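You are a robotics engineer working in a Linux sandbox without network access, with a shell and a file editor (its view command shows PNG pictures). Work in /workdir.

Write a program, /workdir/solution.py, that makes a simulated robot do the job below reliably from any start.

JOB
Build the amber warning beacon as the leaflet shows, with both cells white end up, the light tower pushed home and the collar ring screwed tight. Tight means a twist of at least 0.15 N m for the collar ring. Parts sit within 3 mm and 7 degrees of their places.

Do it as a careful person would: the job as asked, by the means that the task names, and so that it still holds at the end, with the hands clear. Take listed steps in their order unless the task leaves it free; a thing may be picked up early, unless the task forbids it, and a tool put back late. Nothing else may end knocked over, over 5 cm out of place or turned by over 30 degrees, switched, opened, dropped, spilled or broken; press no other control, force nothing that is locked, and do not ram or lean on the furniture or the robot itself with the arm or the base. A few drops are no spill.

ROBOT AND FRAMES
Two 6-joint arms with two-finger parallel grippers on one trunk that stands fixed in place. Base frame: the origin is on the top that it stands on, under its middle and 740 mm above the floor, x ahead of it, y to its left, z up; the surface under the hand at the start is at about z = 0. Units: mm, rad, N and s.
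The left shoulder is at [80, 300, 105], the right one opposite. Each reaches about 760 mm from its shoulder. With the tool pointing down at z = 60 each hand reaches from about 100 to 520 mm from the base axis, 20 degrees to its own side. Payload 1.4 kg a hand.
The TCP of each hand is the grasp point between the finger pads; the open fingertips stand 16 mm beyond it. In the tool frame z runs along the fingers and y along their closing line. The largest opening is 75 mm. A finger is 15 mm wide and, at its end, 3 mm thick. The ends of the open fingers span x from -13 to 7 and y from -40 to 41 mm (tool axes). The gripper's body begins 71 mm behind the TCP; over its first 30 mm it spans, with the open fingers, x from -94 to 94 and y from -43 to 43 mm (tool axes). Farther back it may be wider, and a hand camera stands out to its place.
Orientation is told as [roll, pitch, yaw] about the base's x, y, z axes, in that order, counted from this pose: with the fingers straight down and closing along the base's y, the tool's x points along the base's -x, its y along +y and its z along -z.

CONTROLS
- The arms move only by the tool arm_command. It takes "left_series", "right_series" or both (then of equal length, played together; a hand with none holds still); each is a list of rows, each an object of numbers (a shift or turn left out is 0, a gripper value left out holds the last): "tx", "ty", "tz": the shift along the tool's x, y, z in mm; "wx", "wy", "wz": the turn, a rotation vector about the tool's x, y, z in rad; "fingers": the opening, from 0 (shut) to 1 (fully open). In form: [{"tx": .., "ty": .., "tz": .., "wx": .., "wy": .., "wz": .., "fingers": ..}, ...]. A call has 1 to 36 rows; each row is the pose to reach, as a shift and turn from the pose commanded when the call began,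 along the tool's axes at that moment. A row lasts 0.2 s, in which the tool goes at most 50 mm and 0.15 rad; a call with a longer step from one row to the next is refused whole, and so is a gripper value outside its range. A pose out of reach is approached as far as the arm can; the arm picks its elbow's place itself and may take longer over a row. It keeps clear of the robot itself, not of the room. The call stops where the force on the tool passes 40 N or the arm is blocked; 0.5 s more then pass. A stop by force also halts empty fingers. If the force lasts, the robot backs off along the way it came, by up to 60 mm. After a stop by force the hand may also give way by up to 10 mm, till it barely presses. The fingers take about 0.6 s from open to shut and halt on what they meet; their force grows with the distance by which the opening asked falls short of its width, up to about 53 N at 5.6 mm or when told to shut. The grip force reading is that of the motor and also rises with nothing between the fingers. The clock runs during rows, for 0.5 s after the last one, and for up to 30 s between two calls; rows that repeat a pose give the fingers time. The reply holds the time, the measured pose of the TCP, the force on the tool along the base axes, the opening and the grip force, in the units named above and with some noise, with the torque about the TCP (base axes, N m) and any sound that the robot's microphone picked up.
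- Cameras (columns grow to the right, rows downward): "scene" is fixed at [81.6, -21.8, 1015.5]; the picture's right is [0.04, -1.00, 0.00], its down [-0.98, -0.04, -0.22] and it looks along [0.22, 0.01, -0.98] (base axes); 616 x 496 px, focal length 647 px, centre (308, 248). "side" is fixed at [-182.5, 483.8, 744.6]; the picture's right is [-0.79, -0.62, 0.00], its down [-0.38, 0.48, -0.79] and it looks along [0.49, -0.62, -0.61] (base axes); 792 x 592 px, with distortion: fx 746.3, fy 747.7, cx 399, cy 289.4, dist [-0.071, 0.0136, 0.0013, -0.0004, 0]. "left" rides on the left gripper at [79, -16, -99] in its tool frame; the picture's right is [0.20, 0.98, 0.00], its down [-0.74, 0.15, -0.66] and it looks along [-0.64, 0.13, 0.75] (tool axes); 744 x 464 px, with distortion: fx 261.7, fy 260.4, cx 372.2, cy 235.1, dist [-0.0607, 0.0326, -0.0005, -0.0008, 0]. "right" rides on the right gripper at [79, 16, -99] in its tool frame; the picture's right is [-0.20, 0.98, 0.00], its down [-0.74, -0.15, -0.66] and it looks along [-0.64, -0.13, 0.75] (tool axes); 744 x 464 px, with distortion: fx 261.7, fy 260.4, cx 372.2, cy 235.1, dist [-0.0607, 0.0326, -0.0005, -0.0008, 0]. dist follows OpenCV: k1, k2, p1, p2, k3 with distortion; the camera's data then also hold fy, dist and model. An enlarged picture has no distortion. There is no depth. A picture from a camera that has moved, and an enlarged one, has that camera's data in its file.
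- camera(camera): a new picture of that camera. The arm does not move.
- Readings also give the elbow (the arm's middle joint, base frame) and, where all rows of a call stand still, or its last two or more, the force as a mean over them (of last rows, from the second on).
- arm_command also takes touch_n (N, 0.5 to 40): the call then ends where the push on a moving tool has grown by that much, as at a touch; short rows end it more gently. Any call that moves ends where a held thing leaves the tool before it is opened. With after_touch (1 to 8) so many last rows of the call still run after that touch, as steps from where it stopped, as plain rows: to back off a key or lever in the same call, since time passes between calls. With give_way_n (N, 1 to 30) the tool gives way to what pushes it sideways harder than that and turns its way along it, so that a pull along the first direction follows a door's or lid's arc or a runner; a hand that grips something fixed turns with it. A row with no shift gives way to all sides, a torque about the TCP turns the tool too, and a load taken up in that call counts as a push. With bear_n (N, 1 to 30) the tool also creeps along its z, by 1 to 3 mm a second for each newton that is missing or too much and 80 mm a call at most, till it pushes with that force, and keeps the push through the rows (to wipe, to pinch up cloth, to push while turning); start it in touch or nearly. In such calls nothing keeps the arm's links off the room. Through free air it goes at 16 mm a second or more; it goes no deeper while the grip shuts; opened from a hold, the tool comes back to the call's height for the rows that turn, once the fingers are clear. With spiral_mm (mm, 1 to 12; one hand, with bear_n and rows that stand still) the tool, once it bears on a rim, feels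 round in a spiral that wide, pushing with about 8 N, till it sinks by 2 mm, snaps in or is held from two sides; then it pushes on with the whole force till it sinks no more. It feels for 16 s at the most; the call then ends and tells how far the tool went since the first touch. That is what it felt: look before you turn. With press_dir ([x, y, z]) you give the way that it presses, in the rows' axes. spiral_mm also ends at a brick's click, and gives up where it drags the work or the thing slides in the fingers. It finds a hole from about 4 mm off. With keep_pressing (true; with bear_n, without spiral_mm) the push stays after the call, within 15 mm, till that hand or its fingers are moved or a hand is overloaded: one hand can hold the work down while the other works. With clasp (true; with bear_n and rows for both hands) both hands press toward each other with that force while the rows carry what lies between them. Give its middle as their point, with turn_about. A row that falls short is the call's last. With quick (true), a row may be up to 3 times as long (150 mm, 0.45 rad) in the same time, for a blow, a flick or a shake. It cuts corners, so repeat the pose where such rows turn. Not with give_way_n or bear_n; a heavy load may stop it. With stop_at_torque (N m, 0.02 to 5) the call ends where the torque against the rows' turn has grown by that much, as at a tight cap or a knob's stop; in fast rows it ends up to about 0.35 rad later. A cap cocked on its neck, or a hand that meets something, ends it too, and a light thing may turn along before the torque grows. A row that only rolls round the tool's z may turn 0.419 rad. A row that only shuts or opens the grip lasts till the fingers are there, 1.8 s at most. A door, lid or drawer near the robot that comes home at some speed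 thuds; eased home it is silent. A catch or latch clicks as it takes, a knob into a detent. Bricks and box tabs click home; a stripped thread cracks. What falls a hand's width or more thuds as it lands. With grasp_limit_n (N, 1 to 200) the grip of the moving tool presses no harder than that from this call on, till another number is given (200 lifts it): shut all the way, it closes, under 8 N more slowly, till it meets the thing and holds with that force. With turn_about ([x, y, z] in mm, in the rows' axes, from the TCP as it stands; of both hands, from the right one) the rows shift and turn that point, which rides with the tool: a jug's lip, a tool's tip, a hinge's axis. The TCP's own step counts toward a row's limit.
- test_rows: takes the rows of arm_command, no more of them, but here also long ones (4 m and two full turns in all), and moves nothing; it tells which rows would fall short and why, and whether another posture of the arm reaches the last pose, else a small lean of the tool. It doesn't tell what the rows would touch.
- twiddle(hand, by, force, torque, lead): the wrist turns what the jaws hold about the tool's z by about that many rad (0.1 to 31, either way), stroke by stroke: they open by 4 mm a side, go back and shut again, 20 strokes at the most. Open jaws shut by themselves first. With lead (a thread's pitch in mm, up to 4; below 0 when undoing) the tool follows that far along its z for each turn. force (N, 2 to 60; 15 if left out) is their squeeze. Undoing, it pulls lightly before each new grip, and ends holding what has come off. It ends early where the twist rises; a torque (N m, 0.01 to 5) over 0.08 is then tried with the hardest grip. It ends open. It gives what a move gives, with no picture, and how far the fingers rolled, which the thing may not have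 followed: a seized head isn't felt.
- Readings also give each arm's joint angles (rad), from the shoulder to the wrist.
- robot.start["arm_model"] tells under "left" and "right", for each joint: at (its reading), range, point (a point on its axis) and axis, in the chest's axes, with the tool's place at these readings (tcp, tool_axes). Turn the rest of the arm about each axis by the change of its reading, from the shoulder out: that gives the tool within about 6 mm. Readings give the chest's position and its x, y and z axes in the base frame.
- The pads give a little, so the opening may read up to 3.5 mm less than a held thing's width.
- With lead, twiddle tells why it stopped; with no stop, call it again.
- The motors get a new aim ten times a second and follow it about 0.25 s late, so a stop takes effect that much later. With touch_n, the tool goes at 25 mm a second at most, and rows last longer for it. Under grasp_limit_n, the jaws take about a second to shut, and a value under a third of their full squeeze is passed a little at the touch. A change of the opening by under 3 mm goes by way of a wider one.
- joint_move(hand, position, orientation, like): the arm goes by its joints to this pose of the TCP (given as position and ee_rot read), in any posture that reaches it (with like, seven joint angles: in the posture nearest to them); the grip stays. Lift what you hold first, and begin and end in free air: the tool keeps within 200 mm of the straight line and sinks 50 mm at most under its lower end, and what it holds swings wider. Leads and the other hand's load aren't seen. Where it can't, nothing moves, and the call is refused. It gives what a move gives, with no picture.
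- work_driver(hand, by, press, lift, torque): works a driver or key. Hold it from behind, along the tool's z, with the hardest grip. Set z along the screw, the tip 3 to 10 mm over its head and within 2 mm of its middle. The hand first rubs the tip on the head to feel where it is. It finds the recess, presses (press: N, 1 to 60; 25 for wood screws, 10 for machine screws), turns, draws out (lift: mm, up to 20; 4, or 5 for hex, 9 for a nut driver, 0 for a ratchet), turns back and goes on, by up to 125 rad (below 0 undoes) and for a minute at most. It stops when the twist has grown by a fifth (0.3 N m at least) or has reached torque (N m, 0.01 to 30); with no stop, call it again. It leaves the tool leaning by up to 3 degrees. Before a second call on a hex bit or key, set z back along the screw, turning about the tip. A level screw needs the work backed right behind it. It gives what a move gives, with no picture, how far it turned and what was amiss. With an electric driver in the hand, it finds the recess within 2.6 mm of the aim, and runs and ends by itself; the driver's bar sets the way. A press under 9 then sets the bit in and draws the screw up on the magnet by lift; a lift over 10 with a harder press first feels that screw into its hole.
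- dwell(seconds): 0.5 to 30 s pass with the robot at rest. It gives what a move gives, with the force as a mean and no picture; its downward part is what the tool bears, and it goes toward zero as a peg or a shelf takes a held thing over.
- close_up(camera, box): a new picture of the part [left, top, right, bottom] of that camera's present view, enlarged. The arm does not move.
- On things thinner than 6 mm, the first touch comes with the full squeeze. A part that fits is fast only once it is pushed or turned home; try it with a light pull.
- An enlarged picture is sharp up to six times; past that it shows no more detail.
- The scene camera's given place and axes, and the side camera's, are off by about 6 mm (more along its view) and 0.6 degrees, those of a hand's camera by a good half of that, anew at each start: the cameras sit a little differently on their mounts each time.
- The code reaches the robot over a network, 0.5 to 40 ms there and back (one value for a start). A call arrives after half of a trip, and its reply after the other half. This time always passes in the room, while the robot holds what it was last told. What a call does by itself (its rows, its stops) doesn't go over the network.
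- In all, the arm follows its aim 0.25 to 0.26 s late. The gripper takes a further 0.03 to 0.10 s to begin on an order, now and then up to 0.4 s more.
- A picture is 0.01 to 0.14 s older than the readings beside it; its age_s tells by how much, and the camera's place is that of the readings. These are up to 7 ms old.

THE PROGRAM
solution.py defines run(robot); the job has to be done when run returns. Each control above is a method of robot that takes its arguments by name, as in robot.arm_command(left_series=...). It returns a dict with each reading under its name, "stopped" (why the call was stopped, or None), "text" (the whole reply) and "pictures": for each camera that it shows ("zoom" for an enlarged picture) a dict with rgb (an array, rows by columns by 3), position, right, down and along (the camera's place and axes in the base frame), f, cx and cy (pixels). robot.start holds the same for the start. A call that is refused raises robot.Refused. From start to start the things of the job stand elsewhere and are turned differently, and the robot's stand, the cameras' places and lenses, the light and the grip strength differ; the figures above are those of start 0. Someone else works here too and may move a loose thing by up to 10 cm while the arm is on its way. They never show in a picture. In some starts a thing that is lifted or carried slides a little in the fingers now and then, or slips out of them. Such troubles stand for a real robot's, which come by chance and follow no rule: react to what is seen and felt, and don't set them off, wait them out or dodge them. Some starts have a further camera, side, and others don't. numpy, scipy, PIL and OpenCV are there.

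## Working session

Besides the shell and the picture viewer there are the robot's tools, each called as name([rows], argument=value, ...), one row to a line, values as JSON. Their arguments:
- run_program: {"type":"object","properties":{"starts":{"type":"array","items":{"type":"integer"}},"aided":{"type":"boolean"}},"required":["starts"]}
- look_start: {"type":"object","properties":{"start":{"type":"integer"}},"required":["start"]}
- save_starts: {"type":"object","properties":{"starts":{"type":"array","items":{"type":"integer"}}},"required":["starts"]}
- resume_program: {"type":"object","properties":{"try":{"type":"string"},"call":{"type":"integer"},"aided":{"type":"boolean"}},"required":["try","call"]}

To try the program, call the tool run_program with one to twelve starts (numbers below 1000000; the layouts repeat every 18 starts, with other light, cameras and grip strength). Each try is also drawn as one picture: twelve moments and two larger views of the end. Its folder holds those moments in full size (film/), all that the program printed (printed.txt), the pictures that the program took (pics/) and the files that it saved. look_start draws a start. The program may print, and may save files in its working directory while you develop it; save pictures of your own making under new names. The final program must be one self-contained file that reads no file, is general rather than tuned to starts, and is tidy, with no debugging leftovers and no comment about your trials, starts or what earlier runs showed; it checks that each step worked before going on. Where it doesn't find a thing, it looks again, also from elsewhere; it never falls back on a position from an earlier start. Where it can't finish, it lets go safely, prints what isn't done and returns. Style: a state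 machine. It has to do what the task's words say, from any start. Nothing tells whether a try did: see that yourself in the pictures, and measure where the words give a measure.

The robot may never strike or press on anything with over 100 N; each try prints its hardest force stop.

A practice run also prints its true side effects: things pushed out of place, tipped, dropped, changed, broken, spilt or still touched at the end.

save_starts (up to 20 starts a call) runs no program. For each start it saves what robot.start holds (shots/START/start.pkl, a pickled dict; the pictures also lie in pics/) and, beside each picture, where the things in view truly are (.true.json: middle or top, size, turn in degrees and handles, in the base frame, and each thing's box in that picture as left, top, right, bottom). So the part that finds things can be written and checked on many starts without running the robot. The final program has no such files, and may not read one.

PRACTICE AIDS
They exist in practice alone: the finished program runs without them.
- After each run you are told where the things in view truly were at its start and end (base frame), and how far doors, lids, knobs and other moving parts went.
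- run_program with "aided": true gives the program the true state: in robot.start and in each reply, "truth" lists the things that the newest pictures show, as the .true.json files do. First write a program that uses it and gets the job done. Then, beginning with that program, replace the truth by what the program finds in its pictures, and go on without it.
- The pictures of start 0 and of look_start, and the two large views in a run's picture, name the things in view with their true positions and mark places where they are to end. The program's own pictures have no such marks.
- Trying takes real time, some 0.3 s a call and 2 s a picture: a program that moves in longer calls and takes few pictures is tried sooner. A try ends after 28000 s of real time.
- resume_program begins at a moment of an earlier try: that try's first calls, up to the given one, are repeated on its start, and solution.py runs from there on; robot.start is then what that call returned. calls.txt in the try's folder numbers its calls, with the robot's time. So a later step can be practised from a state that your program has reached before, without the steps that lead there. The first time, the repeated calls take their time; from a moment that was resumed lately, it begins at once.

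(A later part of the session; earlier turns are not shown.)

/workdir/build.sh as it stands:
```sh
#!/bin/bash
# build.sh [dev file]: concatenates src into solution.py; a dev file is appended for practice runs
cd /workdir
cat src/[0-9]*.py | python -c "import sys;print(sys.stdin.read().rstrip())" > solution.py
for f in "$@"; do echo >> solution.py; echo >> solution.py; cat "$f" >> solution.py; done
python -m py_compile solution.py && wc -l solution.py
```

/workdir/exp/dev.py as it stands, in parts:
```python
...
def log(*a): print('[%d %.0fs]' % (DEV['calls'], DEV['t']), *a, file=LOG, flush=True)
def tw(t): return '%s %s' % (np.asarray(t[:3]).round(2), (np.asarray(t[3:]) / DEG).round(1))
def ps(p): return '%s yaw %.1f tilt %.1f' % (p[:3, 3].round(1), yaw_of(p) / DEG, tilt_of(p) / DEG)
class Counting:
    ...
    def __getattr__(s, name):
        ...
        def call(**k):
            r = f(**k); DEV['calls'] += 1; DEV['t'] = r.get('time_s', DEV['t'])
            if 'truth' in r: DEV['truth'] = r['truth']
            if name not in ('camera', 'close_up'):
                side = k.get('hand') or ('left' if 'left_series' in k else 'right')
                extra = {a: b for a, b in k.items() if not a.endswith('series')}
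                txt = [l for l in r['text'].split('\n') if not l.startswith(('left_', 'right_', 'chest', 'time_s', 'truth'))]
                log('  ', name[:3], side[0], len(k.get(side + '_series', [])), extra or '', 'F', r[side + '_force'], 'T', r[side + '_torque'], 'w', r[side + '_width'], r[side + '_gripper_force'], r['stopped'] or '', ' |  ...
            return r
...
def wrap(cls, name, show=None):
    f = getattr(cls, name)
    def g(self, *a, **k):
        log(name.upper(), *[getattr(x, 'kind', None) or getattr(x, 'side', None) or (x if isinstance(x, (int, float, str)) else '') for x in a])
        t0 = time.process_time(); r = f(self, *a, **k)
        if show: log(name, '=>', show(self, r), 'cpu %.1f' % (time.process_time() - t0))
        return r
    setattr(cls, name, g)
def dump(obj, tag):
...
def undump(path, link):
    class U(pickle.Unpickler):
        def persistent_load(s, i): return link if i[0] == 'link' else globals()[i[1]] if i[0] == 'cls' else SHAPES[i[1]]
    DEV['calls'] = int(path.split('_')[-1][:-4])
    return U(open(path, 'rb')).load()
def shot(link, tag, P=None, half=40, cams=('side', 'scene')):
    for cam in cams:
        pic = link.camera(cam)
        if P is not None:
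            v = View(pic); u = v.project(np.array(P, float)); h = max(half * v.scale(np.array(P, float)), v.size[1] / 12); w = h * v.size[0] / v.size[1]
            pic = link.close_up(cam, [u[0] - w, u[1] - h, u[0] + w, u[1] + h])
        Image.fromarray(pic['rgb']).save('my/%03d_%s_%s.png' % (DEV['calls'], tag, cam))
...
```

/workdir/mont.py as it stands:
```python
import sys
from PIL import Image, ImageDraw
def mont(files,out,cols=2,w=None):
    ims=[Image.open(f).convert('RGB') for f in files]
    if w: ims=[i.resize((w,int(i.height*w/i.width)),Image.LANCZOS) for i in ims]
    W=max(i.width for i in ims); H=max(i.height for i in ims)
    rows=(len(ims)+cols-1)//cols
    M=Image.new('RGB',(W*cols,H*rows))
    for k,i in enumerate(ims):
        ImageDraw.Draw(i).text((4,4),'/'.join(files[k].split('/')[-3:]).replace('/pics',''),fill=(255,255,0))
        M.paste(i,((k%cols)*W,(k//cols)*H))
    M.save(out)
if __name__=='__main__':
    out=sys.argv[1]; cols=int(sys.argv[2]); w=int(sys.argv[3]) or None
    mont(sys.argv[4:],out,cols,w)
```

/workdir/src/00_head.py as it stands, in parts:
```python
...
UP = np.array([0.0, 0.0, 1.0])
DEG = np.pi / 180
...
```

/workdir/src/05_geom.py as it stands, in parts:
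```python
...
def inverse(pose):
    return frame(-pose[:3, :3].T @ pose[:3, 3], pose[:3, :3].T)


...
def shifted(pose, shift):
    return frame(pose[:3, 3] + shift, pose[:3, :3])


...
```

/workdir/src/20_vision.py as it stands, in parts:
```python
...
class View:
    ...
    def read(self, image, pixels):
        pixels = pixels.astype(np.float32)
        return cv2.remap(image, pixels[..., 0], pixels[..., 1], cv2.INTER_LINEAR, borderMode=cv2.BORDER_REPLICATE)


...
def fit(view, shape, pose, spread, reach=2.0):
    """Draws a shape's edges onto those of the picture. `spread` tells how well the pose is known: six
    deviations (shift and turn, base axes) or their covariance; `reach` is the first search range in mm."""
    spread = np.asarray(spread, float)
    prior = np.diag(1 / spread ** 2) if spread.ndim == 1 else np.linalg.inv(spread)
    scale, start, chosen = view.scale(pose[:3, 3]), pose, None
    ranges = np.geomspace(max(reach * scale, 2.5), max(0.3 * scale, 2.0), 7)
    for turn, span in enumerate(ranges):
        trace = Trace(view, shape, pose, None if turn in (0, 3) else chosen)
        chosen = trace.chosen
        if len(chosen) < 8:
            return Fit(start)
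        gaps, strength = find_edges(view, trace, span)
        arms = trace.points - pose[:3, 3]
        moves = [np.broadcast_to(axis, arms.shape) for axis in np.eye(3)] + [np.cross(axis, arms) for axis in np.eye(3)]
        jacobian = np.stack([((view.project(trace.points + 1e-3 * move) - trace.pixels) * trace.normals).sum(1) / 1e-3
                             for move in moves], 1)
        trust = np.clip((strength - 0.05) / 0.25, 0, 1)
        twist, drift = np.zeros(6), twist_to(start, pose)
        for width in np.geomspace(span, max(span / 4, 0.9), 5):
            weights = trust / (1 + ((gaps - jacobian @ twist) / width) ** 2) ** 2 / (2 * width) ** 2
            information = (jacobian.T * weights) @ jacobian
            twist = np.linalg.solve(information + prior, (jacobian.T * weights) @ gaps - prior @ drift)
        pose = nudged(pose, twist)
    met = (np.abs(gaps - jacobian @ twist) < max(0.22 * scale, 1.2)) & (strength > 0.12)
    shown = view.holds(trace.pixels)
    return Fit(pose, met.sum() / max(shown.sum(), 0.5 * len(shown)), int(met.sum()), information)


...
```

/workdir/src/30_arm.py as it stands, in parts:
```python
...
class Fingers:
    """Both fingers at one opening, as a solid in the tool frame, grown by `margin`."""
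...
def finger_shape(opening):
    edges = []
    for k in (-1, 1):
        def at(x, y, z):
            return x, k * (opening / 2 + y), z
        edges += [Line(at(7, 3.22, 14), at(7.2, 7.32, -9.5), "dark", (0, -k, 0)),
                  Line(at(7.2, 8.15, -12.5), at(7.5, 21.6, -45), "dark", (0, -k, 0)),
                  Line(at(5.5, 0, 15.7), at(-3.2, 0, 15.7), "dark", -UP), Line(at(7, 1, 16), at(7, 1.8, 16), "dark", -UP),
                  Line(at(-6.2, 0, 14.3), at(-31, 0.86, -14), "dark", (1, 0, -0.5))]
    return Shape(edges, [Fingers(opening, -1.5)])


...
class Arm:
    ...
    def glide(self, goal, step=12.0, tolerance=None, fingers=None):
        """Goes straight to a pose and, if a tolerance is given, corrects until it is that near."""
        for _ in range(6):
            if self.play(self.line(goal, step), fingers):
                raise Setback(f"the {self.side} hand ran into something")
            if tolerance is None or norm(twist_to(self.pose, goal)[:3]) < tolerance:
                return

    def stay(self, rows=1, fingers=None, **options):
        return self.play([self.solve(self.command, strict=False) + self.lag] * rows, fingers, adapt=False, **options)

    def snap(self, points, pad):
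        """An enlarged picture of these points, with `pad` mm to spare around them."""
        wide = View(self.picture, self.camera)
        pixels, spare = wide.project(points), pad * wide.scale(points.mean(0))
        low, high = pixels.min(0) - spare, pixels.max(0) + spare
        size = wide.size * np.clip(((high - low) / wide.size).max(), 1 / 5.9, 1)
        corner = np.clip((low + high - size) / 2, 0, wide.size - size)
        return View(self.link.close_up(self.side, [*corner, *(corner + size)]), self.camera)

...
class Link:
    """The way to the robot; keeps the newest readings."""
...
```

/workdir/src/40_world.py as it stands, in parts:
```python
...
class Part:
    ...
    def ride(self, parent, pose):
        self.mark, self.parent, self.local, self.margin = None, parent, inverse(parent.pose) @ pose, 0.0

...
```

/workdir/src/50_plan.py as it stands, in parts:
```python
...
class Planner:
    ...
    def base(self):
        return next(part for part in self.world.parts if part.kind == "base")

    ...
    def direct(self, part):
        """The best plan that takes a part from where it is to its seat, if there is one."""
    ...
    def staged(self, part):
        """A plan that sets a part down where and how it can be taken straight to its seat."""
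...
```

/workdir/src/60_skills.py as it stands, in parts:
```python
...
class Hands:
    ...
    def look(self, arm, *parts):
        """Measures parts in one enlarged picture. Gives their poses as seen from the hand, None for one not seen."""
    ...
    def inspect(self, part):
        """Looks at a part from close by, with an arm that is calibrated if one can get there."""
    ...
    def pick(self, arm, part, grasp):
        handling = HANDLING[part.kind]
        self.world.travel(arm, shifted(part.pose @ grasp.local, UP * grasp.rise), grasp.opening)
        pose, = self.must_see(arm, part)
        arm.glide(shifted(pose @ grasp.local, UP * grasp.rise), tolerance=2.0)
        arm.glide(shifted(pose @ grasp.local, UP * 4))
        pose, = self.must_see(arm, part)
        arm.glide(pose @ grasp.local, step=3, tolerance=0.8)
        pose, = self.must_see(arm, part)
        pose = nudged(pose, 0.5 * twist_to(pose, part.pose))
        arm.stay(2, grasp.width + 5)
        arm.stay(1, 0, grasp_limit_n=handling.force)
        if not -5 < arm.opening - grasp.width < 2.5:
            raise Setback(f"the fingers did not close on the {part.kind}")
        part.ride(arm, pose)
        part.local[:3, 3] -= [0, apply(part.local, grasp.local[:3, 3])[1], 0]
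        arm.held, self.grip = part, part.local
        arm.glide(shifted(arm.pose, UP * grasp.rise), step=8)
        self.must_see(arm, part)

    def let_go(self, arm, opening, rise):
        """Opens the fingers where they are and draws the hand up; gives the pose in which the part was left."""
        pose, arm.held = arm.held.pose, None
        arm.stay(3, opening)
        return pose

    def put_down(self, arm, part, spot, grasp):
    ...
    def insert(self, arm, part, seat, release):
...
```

```bash
cd /workdir; cut -c1-230 runs/006_start0/log.txt; ls runs/006_start0/my/*.jpg | wc -l; cat > sh.sh <<'E'
#!/bin/bash
# sh.sh run cols width pattern... -> pics/m1.png
d=$(ls -d runs/$1_*/my); c=$2; w=$3; shift 3; f=""
for p in "$@"; do f="$f $(ls $d/$p)"; done
python mont.py pics/m1.png $c $w $f
E
chmod +x sh.sh; ./sh.sh 006 5 390 '*.jpg'
```

```text
[0 0s] CALIBRATE right base
[2 3s]    arm r 11  F [0.6, -0.1, 0.7] T [0.01, 0.01, 0.04] w 75.0 0.1  right joints allow a turn about the tool's z of: [2.094, -2.094]
[3 3s] look base q 0.87 n 328 moved [7.61 8.2  4.61] [-0.1 -3.7  4.4] sd [17.6 17.3 10. ] -> [ 431.6 -101.8    4.6] yaw 9.4 tilt 3.7
[4 6s]    arm r 9  F [-0.4, -0.6, -0.7] T [-0.01, -0.01, 0.02] w 75.0 0.0  right joints allow a turn about the tool's z of: [1.047, -3.142]
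[5 6s] look base q 0.86 n 323 moved [-3.51 -0.45  0.08] [-0.4  0.8 -0.4] sd [3.5 1.9 1.4] -> [ 419.8 -107.7    0.1] yaw 8.3 tilt 0.9
[6 10s]    arm r 17  F [0.3, 0.3, 0.4] T [-0.01, -0.01, -0.01] w 75.0 0.0  right joints allow a turn about the tool's z of: [3.142, -1.047]
[7 10s] look base q 0.86 n 325 moved [1.18 0.31 0.01] [ 0.5 -0.1  0.2] sd [1.8 1.4 0.9] -> [ 424.7 -107.     0. ] yaw 6.1 tilt 0.5
[8 12s]    arm r 6  F [0.7, -0.3, 0.2] T [-0.01, 0.0, -0.01] w 75.0 0.0  right joints allow a turn about the tool's z of: [2.443, -1.745]
[9 12s] look base q 0.84 n 317 moved [ 0.93 -0.67  0.89] [ 0.1 -0.  -0. ] sd [0.7 0.6 0.8] -> [ 424.7 -107.4    0.9] yaw 5.3 tilt 0.1
[9 12s] mount [ 2.52 -0.31 -3.21] [ 0.1 -0.1 -0.2] errors [-0.49  0.37  1.47  1.01 -0.4   3.77] [ 7.24 -1.37  6.78] base [ 423.9 -107.8   -0. ] yaw 5.2 tilt 0.0
[9 12s] STATE 9 calibrated
[9 12s] 0.6302597630147936 (np.float64(4.974188368183839), 0)
[9 12s] PICK right base 
[10 17s]    arm r 18  F [-2.4, -1.2, -0.7] T [0.03, 0.0, -0.01] w 75.0 0.0  right joints allow a turn about the tool's z of: [0.349, -3.665]
[11 17s] look base q 0.72 n 277 moved [-0.6  -2.3  -1.03] [-0.3  0.1 -0. ] sd [1.3 1.4 1.2] -> [ 423.3 -110.1   -1. ] yaw 5.1 tilt 0.3
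[12 18s]    arm r 1  F [0.8, 0.7, 0.4] T [-0.04, 0.06, -0.04] w 75.0 0.1  right joints allow a turn about the tool's z of: [0.349, -3.665]
[13 19s]    arm r 1  F [-1.2, -0.9, -0.8] T [-0.01, 0.02, 0.01] w 75.0 0.0  right joints allow a turn about the tool's z of: [0.349, -3.665]
[14 20s]    arm r 6  F [0.1, 0.3, 1.0] T [0.0, 0.0, -0.01] w 75.0 0.0  right joints allow a turn about the tool's z of: [0.349, -3.665]
[15 20s] look base q 0.84 n 304 moved [-0.74  0.43 -0.08] [ 0.  -0.  -0.1] sd [1.6 1.2 0.9] -> [ 422.5 -109.9   -0.1] yaw 5.6 tilt 0.0
[16 21s]    arm r 2  F [0.5, 0.5, 0.4] T [0.03, 0.01, -0.06] w 75.0 0.1  right joints allow a turn about the tool's z of: [0.349, -3.665]
[17 22s]    arm r 1  F [-1.0, -0.5, 0.0] T [0.01, 0.03, -0.01] w 75.0 0.1  right joints allow a turn about the tool's z of: [0.349, -3.665]
[18 23s]    arm r 1  F [-0.3, -0.1, 0.0] T [0.01, 0.04, 0.01] w 75.0 0.0  right joints allow a turn about the tool's z of: [0.349, -3.665]
[19 24s]    arm r 1  F [-0.1, -0.8, 0.4] T [0.0, 0.0, 0.0] w 75.0 0.2  right joints allow a turn about the tool's z of: [0.349, -3.665]
[20 24s]    arm r 1  F [-1.2, -0.7, 0.8] T [0.0, 0.0, 0.02] w 75.0 0.0  right joints allow a turn about the tool's z of: [0.349, -3.665]
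[21 25s]    arm r 1  F [1.2, 1.4, 0.6] T [0.0, 0.03, 0.0] w 75.0 0.1  right joints allow a turn about the tool's z of: [0.349, -3.665]
[22 25s] look base q 0.85 n 310 moved [-0.38  1.24  0.11] [ 0.1 -0.1  0. ] sd [0.7 0.7 0.7] -> [ 422.7 -109.1    0.1] yaw 5.3 tilt 0.1
[23 26s]    arm r 2  F [0.3, 0.1, -0.2] T [0.01, -0.03, 0.01] w 60.0 0.2  right joints allow a turn about the tool's z of: [0.349, -3.665]
[24 28s]    arm r 1 {'grasp_limit_n': 25} F [0.1, -0.3, -0.1] T [-0.04, 0.05, 0.0] w 54.2 21.0  right joints allow a turn about the tool's z of: [0.349, -3.665]
[25 30s]    arm r 9  F [-0.1, -0.1, -2.9] T [0.02, -0.01, 0.02] w 54.2 21.0  right joints allow a turn about the tool's z of: [0.349, -3.665]
[26 30s] look base q 0.80 n 280 moved [-0.19  0.45  0.01] [ 0.  -0.  -0.1] sd [1.  2.4 2.5] -> [ 420.2 -111.8   53.8] yaw 5.1 tilt 1.6
[26 30s] PUT_DOWN right base  
[27 33s]    arm r 11  F [1.6, 0.2, -1.8] T [-0.03, -0.03, -0.03] w 54.2 20.9  right joints allow a turn about the tool's z of: [0.873, -3.491]
[28 33s] look base q 0.80 n 280 moved [-0.03  0.13  0.16] [0.  0.1 0. ] sd [0.9 2.4 2.5] -> [ 269.7 -302.2   65.9] yaw 0.1 tilt 1.0
[29 35s]    arm r 6  F [-0.5, 0.4, -2.3] T [0.02, 0.03, -0.03] w 54.2 21.3  right joints allow a turn about the tool's z of: [0.873, -3.316]
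[30 36s]    arm r 3  F [-0.4, 0.5, -2.0] T [-0.04, 0.02, 0.01] w 54.2 20.9  right joints allow a turn about the tool's z of: [0.873, -3.491]
[31 37s]    arm r 3  F [0.2, -0.7, 0.6] T [-0.06, -0.01, 0.0] w 74.2 0.0  right joints allow a turn about the tool's z of: [0.873, -3.491]
[32 39s]    arm r 6  F [-1.2, 1.4, -1.3] T [-0.01, -0.02, -0.06] w 74.2 0.2  right joints allow a turn about the tool's z of: [0.873, -3.491]
[33 39s] look base q 0.76 n 293 moved [ 0.11 -0.4  -1.01] [-0.5  0.3 -0.4] sd [6.7 7.1 3.2] -> [ 270.1 -300.4   -1. ] yaw -0.4 tilt 0.5
[33 39s] STATE 33 moved
[33 39s] INSPECT cell
[34 44s]    arm r 22  F [0.0, -0.9, 0.1] T [0.03, 0.01, 0.05] w 74.2 0.0  right joints allow a turn about the tool's z of: [2.094, -2.094]
[35 44s] look cell q 0.93 n 109 moved [-1.97  0.72  0.68] [0.  0.1 3.8] sd [14.2 13.1  0.9] -> [443.  -29.3   0.7] yaw -133.2 tilt 0.1
[35 44s] plan 0.8016489742292007 0 3 [-9.2  0.  38. ] yaw 15.0 tilt 0.0
[35 44s] PICK right cell 
[36 49s]    arm r 16  F [-2.6, -2.5, -1.0] T [-0.03, 0.07, 0.02] w 31.2 0.1  right joints allow a turn about the tool's z of: [0.873, -0.175]
[37 49s] look cell q 0.85 n 97 moved [ 1.19 -1.59  1.23] [-0.2 -0.1 -3.5] sd [1.1 1.  1. ] -> [445.1 -31.    1.2] yaw -137.7 tilt 0.2
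[38 50s]    arm r 1  F [-0.5, -0.6, -0.8] T [0.05, 0.01, -0.01] w 31.2 0.0  right joints allow a turn about the tool's z of: [0.698, -0.349]
[39 51s]    arm r 2  F [-0.2, -0.1, 1.7] T [-0.01, 0.0, 0.01] w 31.2 0.1  right joints allow a turn about the tool's z of: [1.222, -0.349]
[40 51s] look cell q 0.61 n 70 moved [ 0.97 -0.71 -0.09] [-0.1  0.   0.8] sd [0.6 0.7 0.8] -> [445.3 -29.7  -0.1] yaw -133.8 tilt 0.2
[41 52s]    arm r 3  F [2.8, 2.5, 0.0] T [0.01, 0.03, -0.02] w 31.2 0.1  right joints allow a turn about the tool's z of: [1.222, -0.175]
[42 53s]    arm r 2  F [0.5, 0.6, 0.0] T [-0.01, -0.03, 0.01] w 31.2 0.1  right joints allow a turn about the tool's z of: [1.222, -0.175]
[43 54s]    arm r 1  F [0.1, 0.1, 0.9] T [-0.03, 0.0, -0.03] w 31.2 0.0  right joints allow a turn about the tool's z of: [1.222, -0.175]
[44 54s] look cell q 0.62 n 72 moved [-0.01 -0.19  0.6 ] [-0.1 -0.2 -1.4] sd [0.6 0.6 0.7] -> [444.5 -28.8   0.6] yaw -135.2 tilt 0.2
[45 55s]    arm r 2  F [0.6, 1.3, 1.0] T [-0.01, 0.0, -0.01] w 20.2 0.1  right joints allow a turn about the tool's z of: [1.222, -0.175]
[46 57s]    arm r 1 {'grasp_limit_n': 20} F [-2.2, -1.6, -0.4] T [0.01, 0.01, -0.01] w 14.5 15.7  right joints allow a turn about the tool's z of: [1.222, -0.175]
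[47 58s]    arm r 3  F [-2.5, -3.2, -0.4] T [0.03, -0.03, 0.03] w 14.5 16.3  right joints allow a turn about the tool's z of: [0.698, -0.175]
[48 58s] look cell q 0.90 n 70 moved [ 0.78 -1.15  3.25] [ 0.8  0.6 -0. ] sd [1.9 1.8 2.5] -> [446.1 -29.   27.5] yaw -134.7 tilt 0.8
[48 58s] INSERT right cell  3
[49 66s]    arm r 35  F [0.6, -0.2, -0.4] T [-0.01, -0.01, 0.05] w 14.5 15.8  right joints allow a turn about the tool's z of: [1.047, -3.316]
[49 66s] ALIGN right cell  26 1.5
[50 66s] look base q 0.68 n 221 moved [-0.03  0.57 -0.19] [-0.2  0.1  0.2] sd [0.7 0.8 1.1] -> [ 270.1 -299.6   -0.2] yaw 0.2 tilt 0.3
[50 66s] look cell q 0.85 n 67 moved [-0.22  1.14  2.06] [-0.6  0.2 -0. ] sd [0.9 2.4 2.5] -> [ 261.6 -298.6   67.6] yaw 15.6 tilt 0.9
[51 68s]    arm r 1  F [0.7, 0.0, -1.0] T [-0.05, -0.02, -0.02] w 14.5 16.1  right joints allow a turn about the tool's z of: [0.873, -3.491]
[52 68s] look base q 0.70 n 222 moved [ 0.02 -0.33  0.12] [-0.   0.1  0. ] sd [0.6 0.6 0.9] -> [ 270.2 -300.4    0.1] yaw -0.0 tilt 0.2
[52 68s] look cell q 0.84 n 66 moved [-0.14  1.16  2.24] [-0.9  0.  -0. ] sd [0.9 2.4 2.5] -> [ 261.9 -299.8   67.3] yaw 14.9 tilt 1.0
[53 69s]    arm r 2  F [-0.3, 0.3, -1.3] T [0.02, -0.02, -0.02] w 14.5 15.8  right joints allow a turn about the tool's z of: [0.873, -3.491]
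[53 69s] ALIGN right cell  18.5 0.45
[54 69s] look base q 0.74 n 232 moved [ 0.31  0.45 -0.12] [-0.1 -0.   0.1] sd [0.6 0.6 0.8] -> [ 270.5 -299.6   -0.1] yaw 0.1 tilt 0.2
[54 69s] look cell q 0.85 n 67 moved [-0.17  1.06  2.12] [-1.   0.1 -0. ] sd [0.9 2.4 2.5] -> [ 260.7 -298.6   58.2] yaw 15.1 tilt 1.2
[55 70s]    arm r 1  F [-0.1, -0.1, -0.3] T [0.0, -0.06, -0.03] w 14.5 16.5  right joints allow a turn about the tool's z of: [0.873, -3.491]
[56 70s] look base q 0.73 n 229 moved [ 0.27  0.44 -0.08] [-0.1 -0.   0.1] sd [0.5 0.6 0.7] -> [ 270.4 -299.6   -0.1] yaw 0.1 tilt 0.2
[56 70s] look cell q 0.94 n 74 moved [-0.19  0.91  1.82] [-0.8  0.2 -0. ] sd [0.9 2.4 2.5] -> [ 260.7 -298.4   57.9] yaw 15.2 tilt 1.1
[57 73s]    arm r 8  F [0.1, -1.6, -0.8] T [0.04, -0.01, 0.03] w 14.5 15.8  right joints allow a turn about the tool's z of: [0.873, -3.491]
[58 73s] look base q 0.79 n 235 moved [ 0.3   0.02 -0.27] [-0.1 -0.   0.1] sd [3.1 3.1 0.8] -> [ 270.5 -300.    -0.3] yaw 0.1 tilt 0.2
[58 73s] look cell q 0.94 n 51 moved [-0.18  0.65  1.6 ] [-1.   0.2 -0. ] sd [0.9 2.4 2.5] -> [ 261.4 -299.    42.9] yaw 15.0 tilt 1.3
[58 73s] inserted [0.33 0.14 3.58] [-0.  -0.3 -0. ]
[59 74s]    arm r 3  F [-0.3, -0.9, 0.4] T [-0.06, -0.02, 0.03] w 19.5 0.1  right joints allow a turn about the tool's z of: [0.873, -3.491]
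[60 76s]    arm r 3  F [-0.7, 0.9, -1.4] T [0.0, -0.02, -0.01] w 19.5 0.0  right joints allow a turn about the tool's z of: [0.873, -3.491]
[61 76s] look base q 0.72 n 254 moved [-0.47 -0.41  0.12] [-0.   0.1 -0.1] sd [0.7 0.7 0.7] -> [ 269.8 -300.4    0.1] yaw -0.0 tilt 0.2
[61 76s] look cell q 0.78 n 65 moved [0.13 0.83 1.45] [-0.3  0.5 -0. ] sd [1. 1. 2.] -> [ 260.8 -299.4   39.6] yaw 15.0 tilt 0.8
[61 76s] cell in base [-9.1  0.8 39.4] yaw 15.0 tilt 0.6
[61 76s] STATE 61 cell
[61 76s] INSPECT cell
[62 82s]    arm r 26  F [0.3, -1.8, -0.2] T [0.01, 0.0, 0.04] w 75.0 0.0  right joints allow a turn about the tool's z of: [2.094, -2.094]
[63 82s] look cell q 0.94 n 107 moved [-1.98  2.27  2.63] [ 0.5  0.6 41.6] sd [13.4 12.5  1.5] -> [160.    1.3   2.6] yaw 100.6 tilt 0.8
[63 82s] plan 1.1755447410969797 0 3 [ 9.2  0.  38. ] yaw 0.0 tilt 0.0
[63 82s] PICK right cell 
[64 85s]    arm r 3  F [0.2, 1.2, -0.8] T [-0.04, -0.01, 0.02] w 51.5 0.0  right joints allow a turn about the tool's z of: [2.094, -2.094]
[65 85s] look cell q 0.77 n 88 moved [ 0.99 -0.48  1.85] [0.2 0.4 8.8] sd [0.8 0.8 1.3] -> [161.7   0.7   1.9] yaw 109.0 tilt 0.4
[66 86s]    arm r 2  F [0.6, 1.6, -0.3] T [-0.01, 0.02, 0.01] w 33.5 0.0  right joints allow a turn about the tool's z of: [2.269, -1.92]
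[67 88s]    arm r 2  F [-0.4, -0.8, 0.5] T [0.01, 0.0, -0.04] w 30.8 0.1  right joints allow a turn about the tool's z of: [2.269, -1.92]
[68 88s] look cell q 0.78 n 91 moved [-0.48 -0.22  0.79] [-0.   0.1 -1.3] sd [0.6 0.7 1. ] -> [160.9   0.5   0.9] yaw 102.6 tilt 0.2
[69 89s]    arm r 2  F [-1.0, -1.0, -0.9] T [-0.01, -0.02, 0.0] w 30.8 0.0  right joints allow a turn about the tool's z of: [2.094, -2.094]
[70 90s]    arm r 1  F [-0.1, -0.6, 0.6] T [0.03, -0.03, 0.03] w 30.8 0.0  right joints allow a turn about the tool's z of: [2.094, -2.094]
[71 90s] look cell q 0.65 n 74 moved [ 1.06 -0.87  0.13] [-0.   0.2 -2.5] sd [0.6 0.6 0.9] -> [162.3  -0.5   0.2] yaw 100.3 tilt 0.2
[72 92s]    arm r 2  F [0.0, 0.7, 0.0] T [0.01, -0.01, 0.01] w 20.2 0.1  right joints allow a turn about the tool's z of: [2.094, -2.094]
[73 93s]    arm r 1 {'grasp_limit_n': 20} F [0.4, 0.1, -0.6] T [-0.02, 0.02, -0.04] w 14.5 16.2  right joints allow a turn about the tool's z of: [2.094, -2.094]
[74 96s]    arm r 3  F [0.8, 1.7, -0.3] T [-0.02, -0.02, 0.04] w 14.5 15.6  right joints allow a turn about the tool's z of: [2.094, -2.094]
[75 96s] look cell q 0.86 n 68 moved [-0.75 -0.57  2.58] [1.  0.2 0. ] sd [0.9 2.4 2.5] -> [160.1  -0.5  23.2] yaw 100.5 tilt 0.8
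[75 96s] INSERT right cell  3
[76 100s]    arm r 18  F [0.3, 0.2, 0.6] T [-0.02, -0.03, 0.01] w 14.5 15.7  right joints allow a turn about the tool's z of: [1.745, -2.618]
[76 100s] ALIGN right cell  26 1.5
[77 100s] look base q 0.75 n 237 moved [-0.58 -1.36  0.04] [ 0.1  0.  -0.1] sd [0.6 0.7 0.6] -> [ 269.6 -301.4    0. ] yaw -0.2 tilt 0.1
[77 100s] look cell q 0.88 n 70 moved [-0.67  0.55  1.56] [-0.3 -0.4  0. ] sd [2.2 1.3 2.5] -> [ 279.6 -298.8   64.6] yaw 0.1 tilt 0.2
[78 101s]    arm r 1  F [-0.9, 0.3, -0.9] T [0.05, -0.03, 0.02] w 14.5 15.8  right joints allow a turn about the tool's z of: [1.745, -2.618]
[79 101s] look base q 0.75 n 241 moved [-0.52 -1.21  0.02] [-0.1  0.1 -0.1] sd [0.6 0.6 0.6] -> [ 269.7 -301.4   -0. ] yaw -0.4 tilt 0.2
[79 101s] look cell q 0.84 n 67 moved [-0.55  0.57  1.65] [-0.4 -0.8  0. ] sd [2.2 1.3 2.5] -> [ 276.7 -301.3   65.9] yaw -0.5 tilt 0.8
[80 102s]    arm r 1  F [0.8, -0.2, -0.4] T [0.04, -0.01, -0.03] w 14.5 15.6  right joints allow a turn about the tool's z of: [1.745, -2.618]
[81 102s] look base q 0.76 n 250 moved [-0.08  0.04  0.04] [-0.  0. -0.] sd [0.5 0.6 0.6] -> [ 270.1 -300.2   -0. ] yaw -0.5 tilt 0.2
[81 102s] look cell q 0.82 n 66 moved [-0.52  0.63  1.58] [-0.2 -0.8  0. ] sd [2.2 1.3 2.5] -> [ 278.2 -300.3   65.5] yaw -0.7 tilt 0.9
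[82 104s]    arm r 2  F [0.5, -0.7, 0.1] T [0.02, -0.03, 0.04] w 14.5 15.9  right joints allow a turn about the tool's z of: [1.745, -2.618]
[82 104s] ALIGN right cell  18.5 0.45
[83 104s] look base q 0.75 n 237 moved [-0.14 -0.27  0.14] [-0.1  0.   0.1] sd [0.5 0.5 0.6] -> [ 270.  -300.5    0.1] yaw -0.4 tilt 0.2
[83 104s] look cell q 0.80 n 64 moved [-0.55  0.59  1.65] [-0.3 -0.8  0. ] sd [2.2 1.3 2.5] -> [ 278.8 -300.5   59.6] yaw -0.6 tilt 1.0
[84 105s]    arm r 1  F [-0.6, 0.4, -1.0] T [-0.01, 0.01, 0.02] w 14.5 15.7  right joints allow a turn about the tool's z of: [1.745, -2.618]
[85 105s] look base q 0.77 n 243 moved [-0.05 -0.5  -0.01] [ 0.   0.1 -0. ] sd [0.5 0.5 0.6] -> [ 270.1 -300.8   -0.1] yaw -0.4 tilt 0.2
[85 105s] look cell q 0.82 n 65 moved [-0.47  0.53  1.47] [-0.3 -0.8  0. ] sd [2.2 1.3 2.5] -> [ 279.1 -301.2   58.5] yaw -0.5 tilt 0.9
[86 106s]    arm r 1  F [2.0, -0.1, 1.8] T [-0.01, 0.04, 0.0] w 14.5 15.8  right joints allow a turn about the tool's z of: [1.745, -2.618]
[87 106s] look base q 0.77 n 241 moved [0.33 0.5  0.02] [ 0.1  0.  -0. ] sd [0.5 0.5 0.6] -> [ 270.5 -299.8   -0. ] yaw -0.5 tilt 0.1
[87 106s] look cell q 0.80 n 64 moved [-0.56  0.61  1.66] [-0.3 -0.8  0. ] sd [2.2 1.3 2.5] -> [ 279.3 -300.2   57.4] yaw -0.4 tilt 0.6
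[88 107s]    arm r 1  F [-1.9, -0.3, -0.5] T [-0.03, 0.01, 0.01] w 14.5 16.4  right joints allow a turn about the tool's z of: [1.745, -2.618]
[89 107s] look base q 0.77 n 241 moved [-0.31  1.11 -0.14] [0.  0.1 0. ] sd [0.5 0.5 0.6] -> [ 269.9 -299.2   -0.2] yaw -0.4 tilt 0.2
[89 107s] look cell q 0.82 n 64 moved [-0.52  0.57  1.65] [-0.4 -0.9  0. ] sd [2.2 1.3 2.5] -> [ 278.6 -298.8   57.2] yaw -0.3 tilt 0.5
[90 110s]    arm r 8  F [-1.4, -1.2, -1.1] T [0.03, 0.0, 0.02] w 14.5 15.9  right joints allow a turn about the tool's z of: [1.745, -2.618]
[91 110s] look base q 0.80 n 231 moved [ 0.39  0.64 -0.18] [-0.1  0.1 -0.3] sd [2.  2.  0.6] -> [ 270.6 -299.6   -0.2] yaw -0.7 tilt 0.2
[91 110s] look cell q 0.81 n 44 moved [-0.19  0.2   1.46] [-1.  -1.4  0. ] sd [2.2 1.3 2.5] -> [ 279.1 -298.6   43.6] yaw -0.5 tilt 1.7
[91 110s] inserted [-0.65  0.78  4.4 ] [0.  0.2 0.2]
[92 111s]    arm r 3  F [-0.3, -0.3, -0.1] T [-0.01, 0.0, 0.03] w 19.5 0.2  right joints allow a turn about the tool's z of: [1.745, -2.618]
[93 112s]    arm r 3  F [0.0, -0.7, -0.7] T [0.0, 0.01, 0.0] w 19.5 0.0  right joints allow a turn about the tool's z of: [1.745, -2.618]
[94 112s] look base q 0.75 n 242 moved [-0.65 -1.1   0.24] [0.1 0.1 0.2] sd [0.7 0.7 0.6] -> [ 269.7 -301.     0.2] yaw -0.4 tilt 0.2
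[94 112s] look cell q 0.78 n 65 moved [-0.59  0.66  1.2 ] [-0.4  0.2  0. ] sd [1. 1. 2.] -> [ 278.5 -300.3   39.3] yaw -0.4 tilt 0.6
[94 112s] cell in base [ 8.6  0.7 39.2] yaw -0.0 tilt 0.4
[94 112s] STATE 94 cell
[94 112s] errors [-0.64  0.92  0.25  2.77 -1.01  3.79] [ 8.84 -0.67 -4.76] base [ 270.2 -300.2   -0.1] yaw -0.6 tilt 0.2
35
```

View /workdir/pics/m1.png

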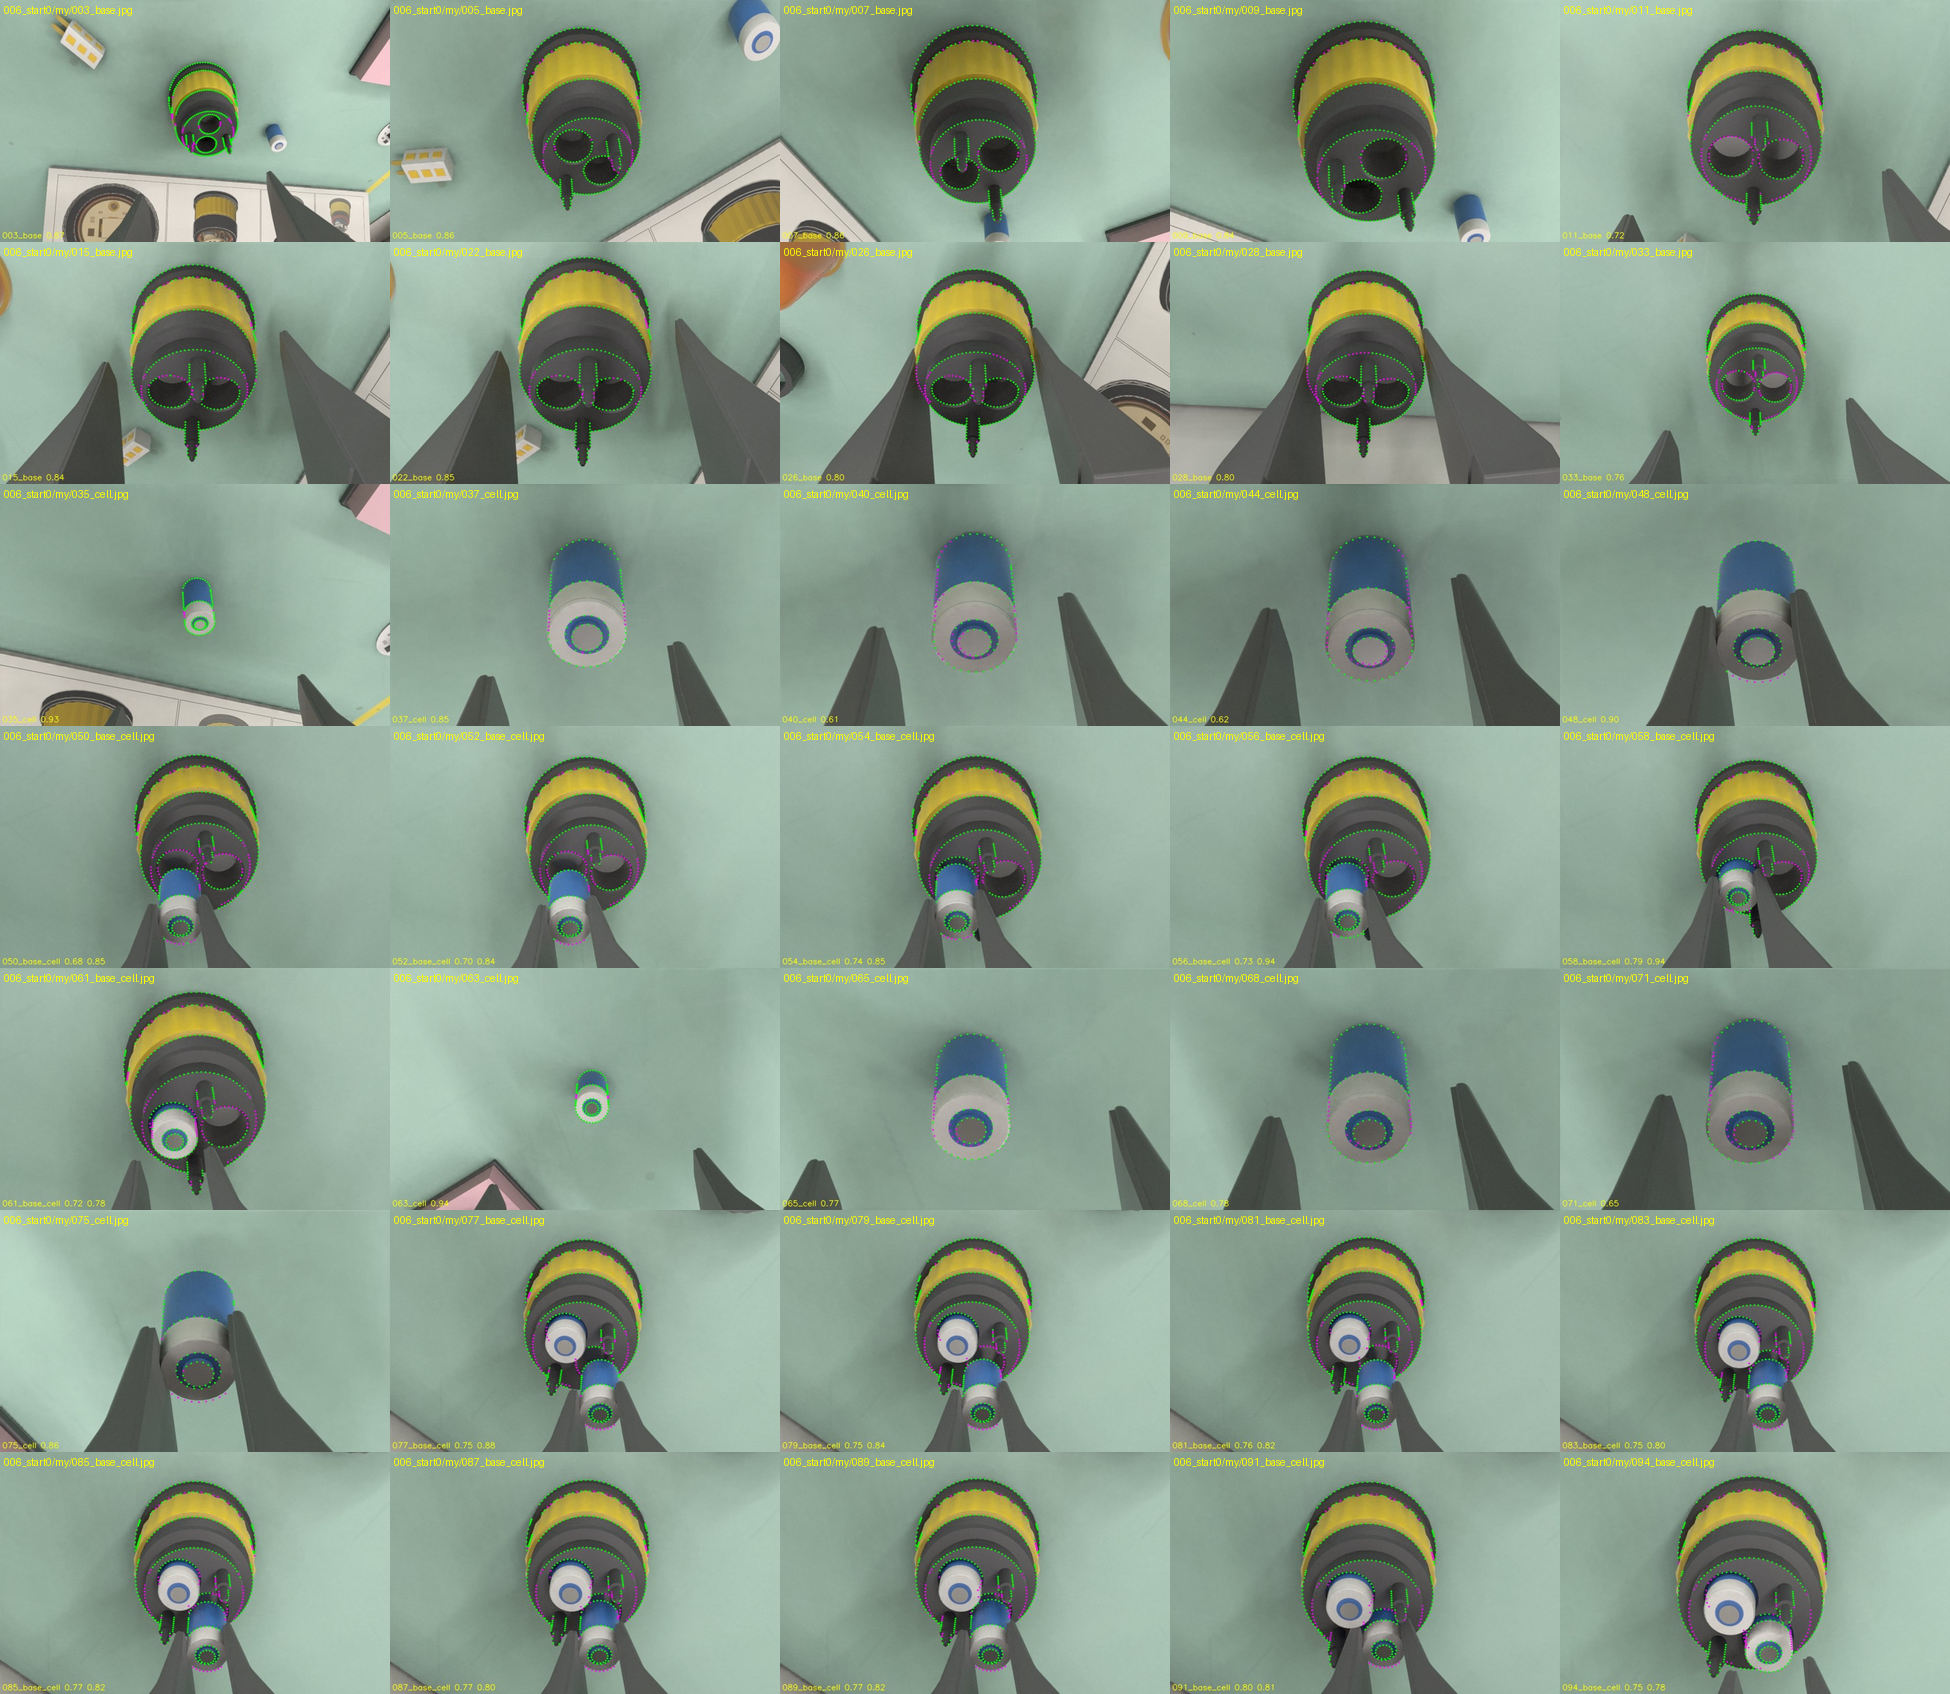

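```bash
cd /workdir; python - <<'E'
p='src/20_vision.py'; s=open(p).read()
s=s.replace("""    scale, start, chosen = view""","""    if not shape.period:
        prior[3:, 3:] += 1e6 * np.outer(pose[:3, 2], pose[:3, 2])
    scale, start, chosen = view""")
open(p,'w').write(s)
p='src/30_arm.py'; s=open(p).read()
s=s.replace("[Fingers(opening, -1.5)])","[Fingers(opening, -1.5)], np.pi)")
s=s.replace('''    def snap(self''','''    def open_to(self, opening):
        """Sets the empty fingers to an opening and waits for them."""
        for _ in range(3):
            if abs(self.opening - opening) > 1.5:
                self.stay(1, opening)

    def snap(self''')
open(p,'w').write(s)
p='src/60_skills.py'; s=open(p).read()
s=s.replace("""grasp.rise), grasp.opening)
        pose, =""","""grasp.rise), grasp.opening)
        arm.open_to(grasp.opening)
        pose, =""")
open(p,'w').write(s)
p='exp/dev.py'; s=open(p).read()
s=s.replace("if not l.startswith(('left_', 'right_', 'chest', 'time_s', 'truth'))]","if l and not l.startswith(('left_', 'right_', 'chest', 'time_s', 'truth')) and 'joints allow' not in l]")
open(p,'w').write(s)
E
cat > exp/e2.py <<'E'
for n in ('pick','insert','align','put_down','inspect','calibrate'): wrap(Hands,n)
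def get(H,kind): return next(p for p in H.world.parts if p.kind==kind)
def fetch(H,part):
    for k in range(3):
        H.inspect(part); t0=time.process_time(); cost,plan=H.planner.direct(part); log('direct',cost,plan and (plan.arm.side,plan.grasp.family,plan.release,ps(plan.seat)),time.process_time()-t0)
        if cost<4 and plan.arm.calibrated: break
        plan=H.planner.staged(part); log('staged',plan.arm.side,plan.grasp.family,ps(plan.spot),time.process_time()-t0)
        H.pick(plan.arm,part,plan.grasp); H.put_down(plan.arm,part,plan.spot,plan.grasp)
    H.pick(plan.arm,part,plan.grasp); return plan
def run(robot):
    link=Link(Counting(robot)); H=undump('/workdir/runs/006_start0/state_94.pkl',link); W=H.world; arm=H.arms[0]; base=H.planner.base
    try:
        for kind in ('board','tower'):
            part=get(H,kind); plan=fetch(H,part); H.plan=plan; dump(H,'held')
            t=H.insert(arm,part,plan.seat,plan.release); log('inserted',tw(t)); shot(link,kind,base.pose[:3,3]+[0,0,70],60,['side']); dump(H,'in')
            H.let_go(arm,arm.opening+5,0); part.ride(base,base.pose@plan.seat); part.fitted=True
            arm.glide(shifted(arm.pose,UP*25)); a,b=H.look(arm,base,part); log('in base',ps(inverse(a)@b) if b is not None else None)
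            if b is not None: part.local=inverse(a)@b
            dump(H,kind)
    except Exception: log(traceback.format_exc()); print(traceback.format_exc())
    log('errors',arm.errors[:6]/DEG,arm.errors[6:9],'base',ps(base.pose))
E
./build.sh exp/dev.py exp/e2.py
```

```text
1419 solution.py
```

resume_program(try="runs/006_start0", call=94, aided=true)

```text
start 0: the program ran to its end; ended at 154 s after 39 calls; force stops 0; side effects: none; picture: runs/007_start0/film.png
truly, at the start (base frame, mm): beacon base middle [424.0, -110.0, 37.0], turned 5.0 degrees; blue cell middle [445.0, -30.0, 14.0], turned -137.0 degrees; blue cell middle [162.0, -1.0, 14.0], turned 59.0 degrees; round flasher board middle [424.0, 112.0, 6.0], turned -21.0 degrees; seal ring middle [268.0, 46.0, 27.0], turned 92.0 degrees; amber lens middle [313.0, -100.0, 31.0], turned 10.0 degrees; light tower middle [394.0, -206.0, 7.0], turned 144.0 degrees; collar ring middle [260.0, -204.0, 10.0], turned -178.0 degrees; flasher board middle [416.0, 314.0, 21.0], turned -90.0 degrees; flasher board middle [372.0, 314.0, 21.0], turned -90.0 degrees; flasher board middle [416.0, 266.0, 21.0], turned -90.0 degrees; flasher board middle [372.0, 266.0, 21.0], turned -90.0 degrees; parts holder middle [393.0, 290.0, 10.0], turned -90.0 degrees; red lens middle [388.0, 410.0, 22.0], turned -94.0 degrees; speaker middle [273.0, 290.0, 9.0], turned 90.0 degrees; light bar base middle [273.0, 455.0, 16.0], turned -90.0 degrees
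truly, at the end (base frame, mm): beacon base middle [274.0, -302.0, 37.0], turned 0.0 degrees; blue cell middle [265.0, -302.0, 52.0], turned 17.0 degrees; round flasher board middle [274.0, -302.0, 72.0], turned 180.0 degrees; seal ring middle [268.0, 46.0, 27.0], turned 92.0 degrees; amber lens middle [313.0, -100.0, 31.0], turned 10.0 degrees; light tower middle [394.0, -206.0, 7.0], turned 144.0 degrees; collar ring middle [260.0, -204.0, 10.0], turned -178.0 degrees; flasher board middle [416.0, 314.0, 21.0], turned -90.0 degrees; flasher board middle [372.0, 314.0, 21.0], turned -90.0 degrees; flasher board middle [416.0, 266.0, 21.0], turned -90.0 degrees; flasher board middle [372.0, 266.0, 21.0], turned -90.0 degrees; parts holder middle [393.0, 290.0, 10.0], turned -90.0 degrees; red lens middle [388.0, 410.0, 22.0], turned -94.0 degrees; speaker middle [273.0, 290.0, 9.0], turned 90.0 degrees; light bar base middle [273.0, 455.0, 16.0], turned -90.0 degrees; leaflet middle [617.0, -49.0, 133.0], turned -89.0 degrees
Traceback (most recent call last):
  File "solution.py", line 1412, in run
    part=get(H,kind); plan=fetch(H,part); H.plan=plan; dump(H,'held')
                           ~~~~~^^^^^^^^
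  File "solution.py", line 1405, in fetch
    plan=H.planner.staged(part); log('staged',plan.arm.side,plan.grasp.family,ps(plan.spot),time.process_time()-t0)
  File "solution.py", line 1115, in staged
    raise Setback(f"no way to take the {part.kind} to its place")
<run_path>.Setback: no way to take the tower to its place
```

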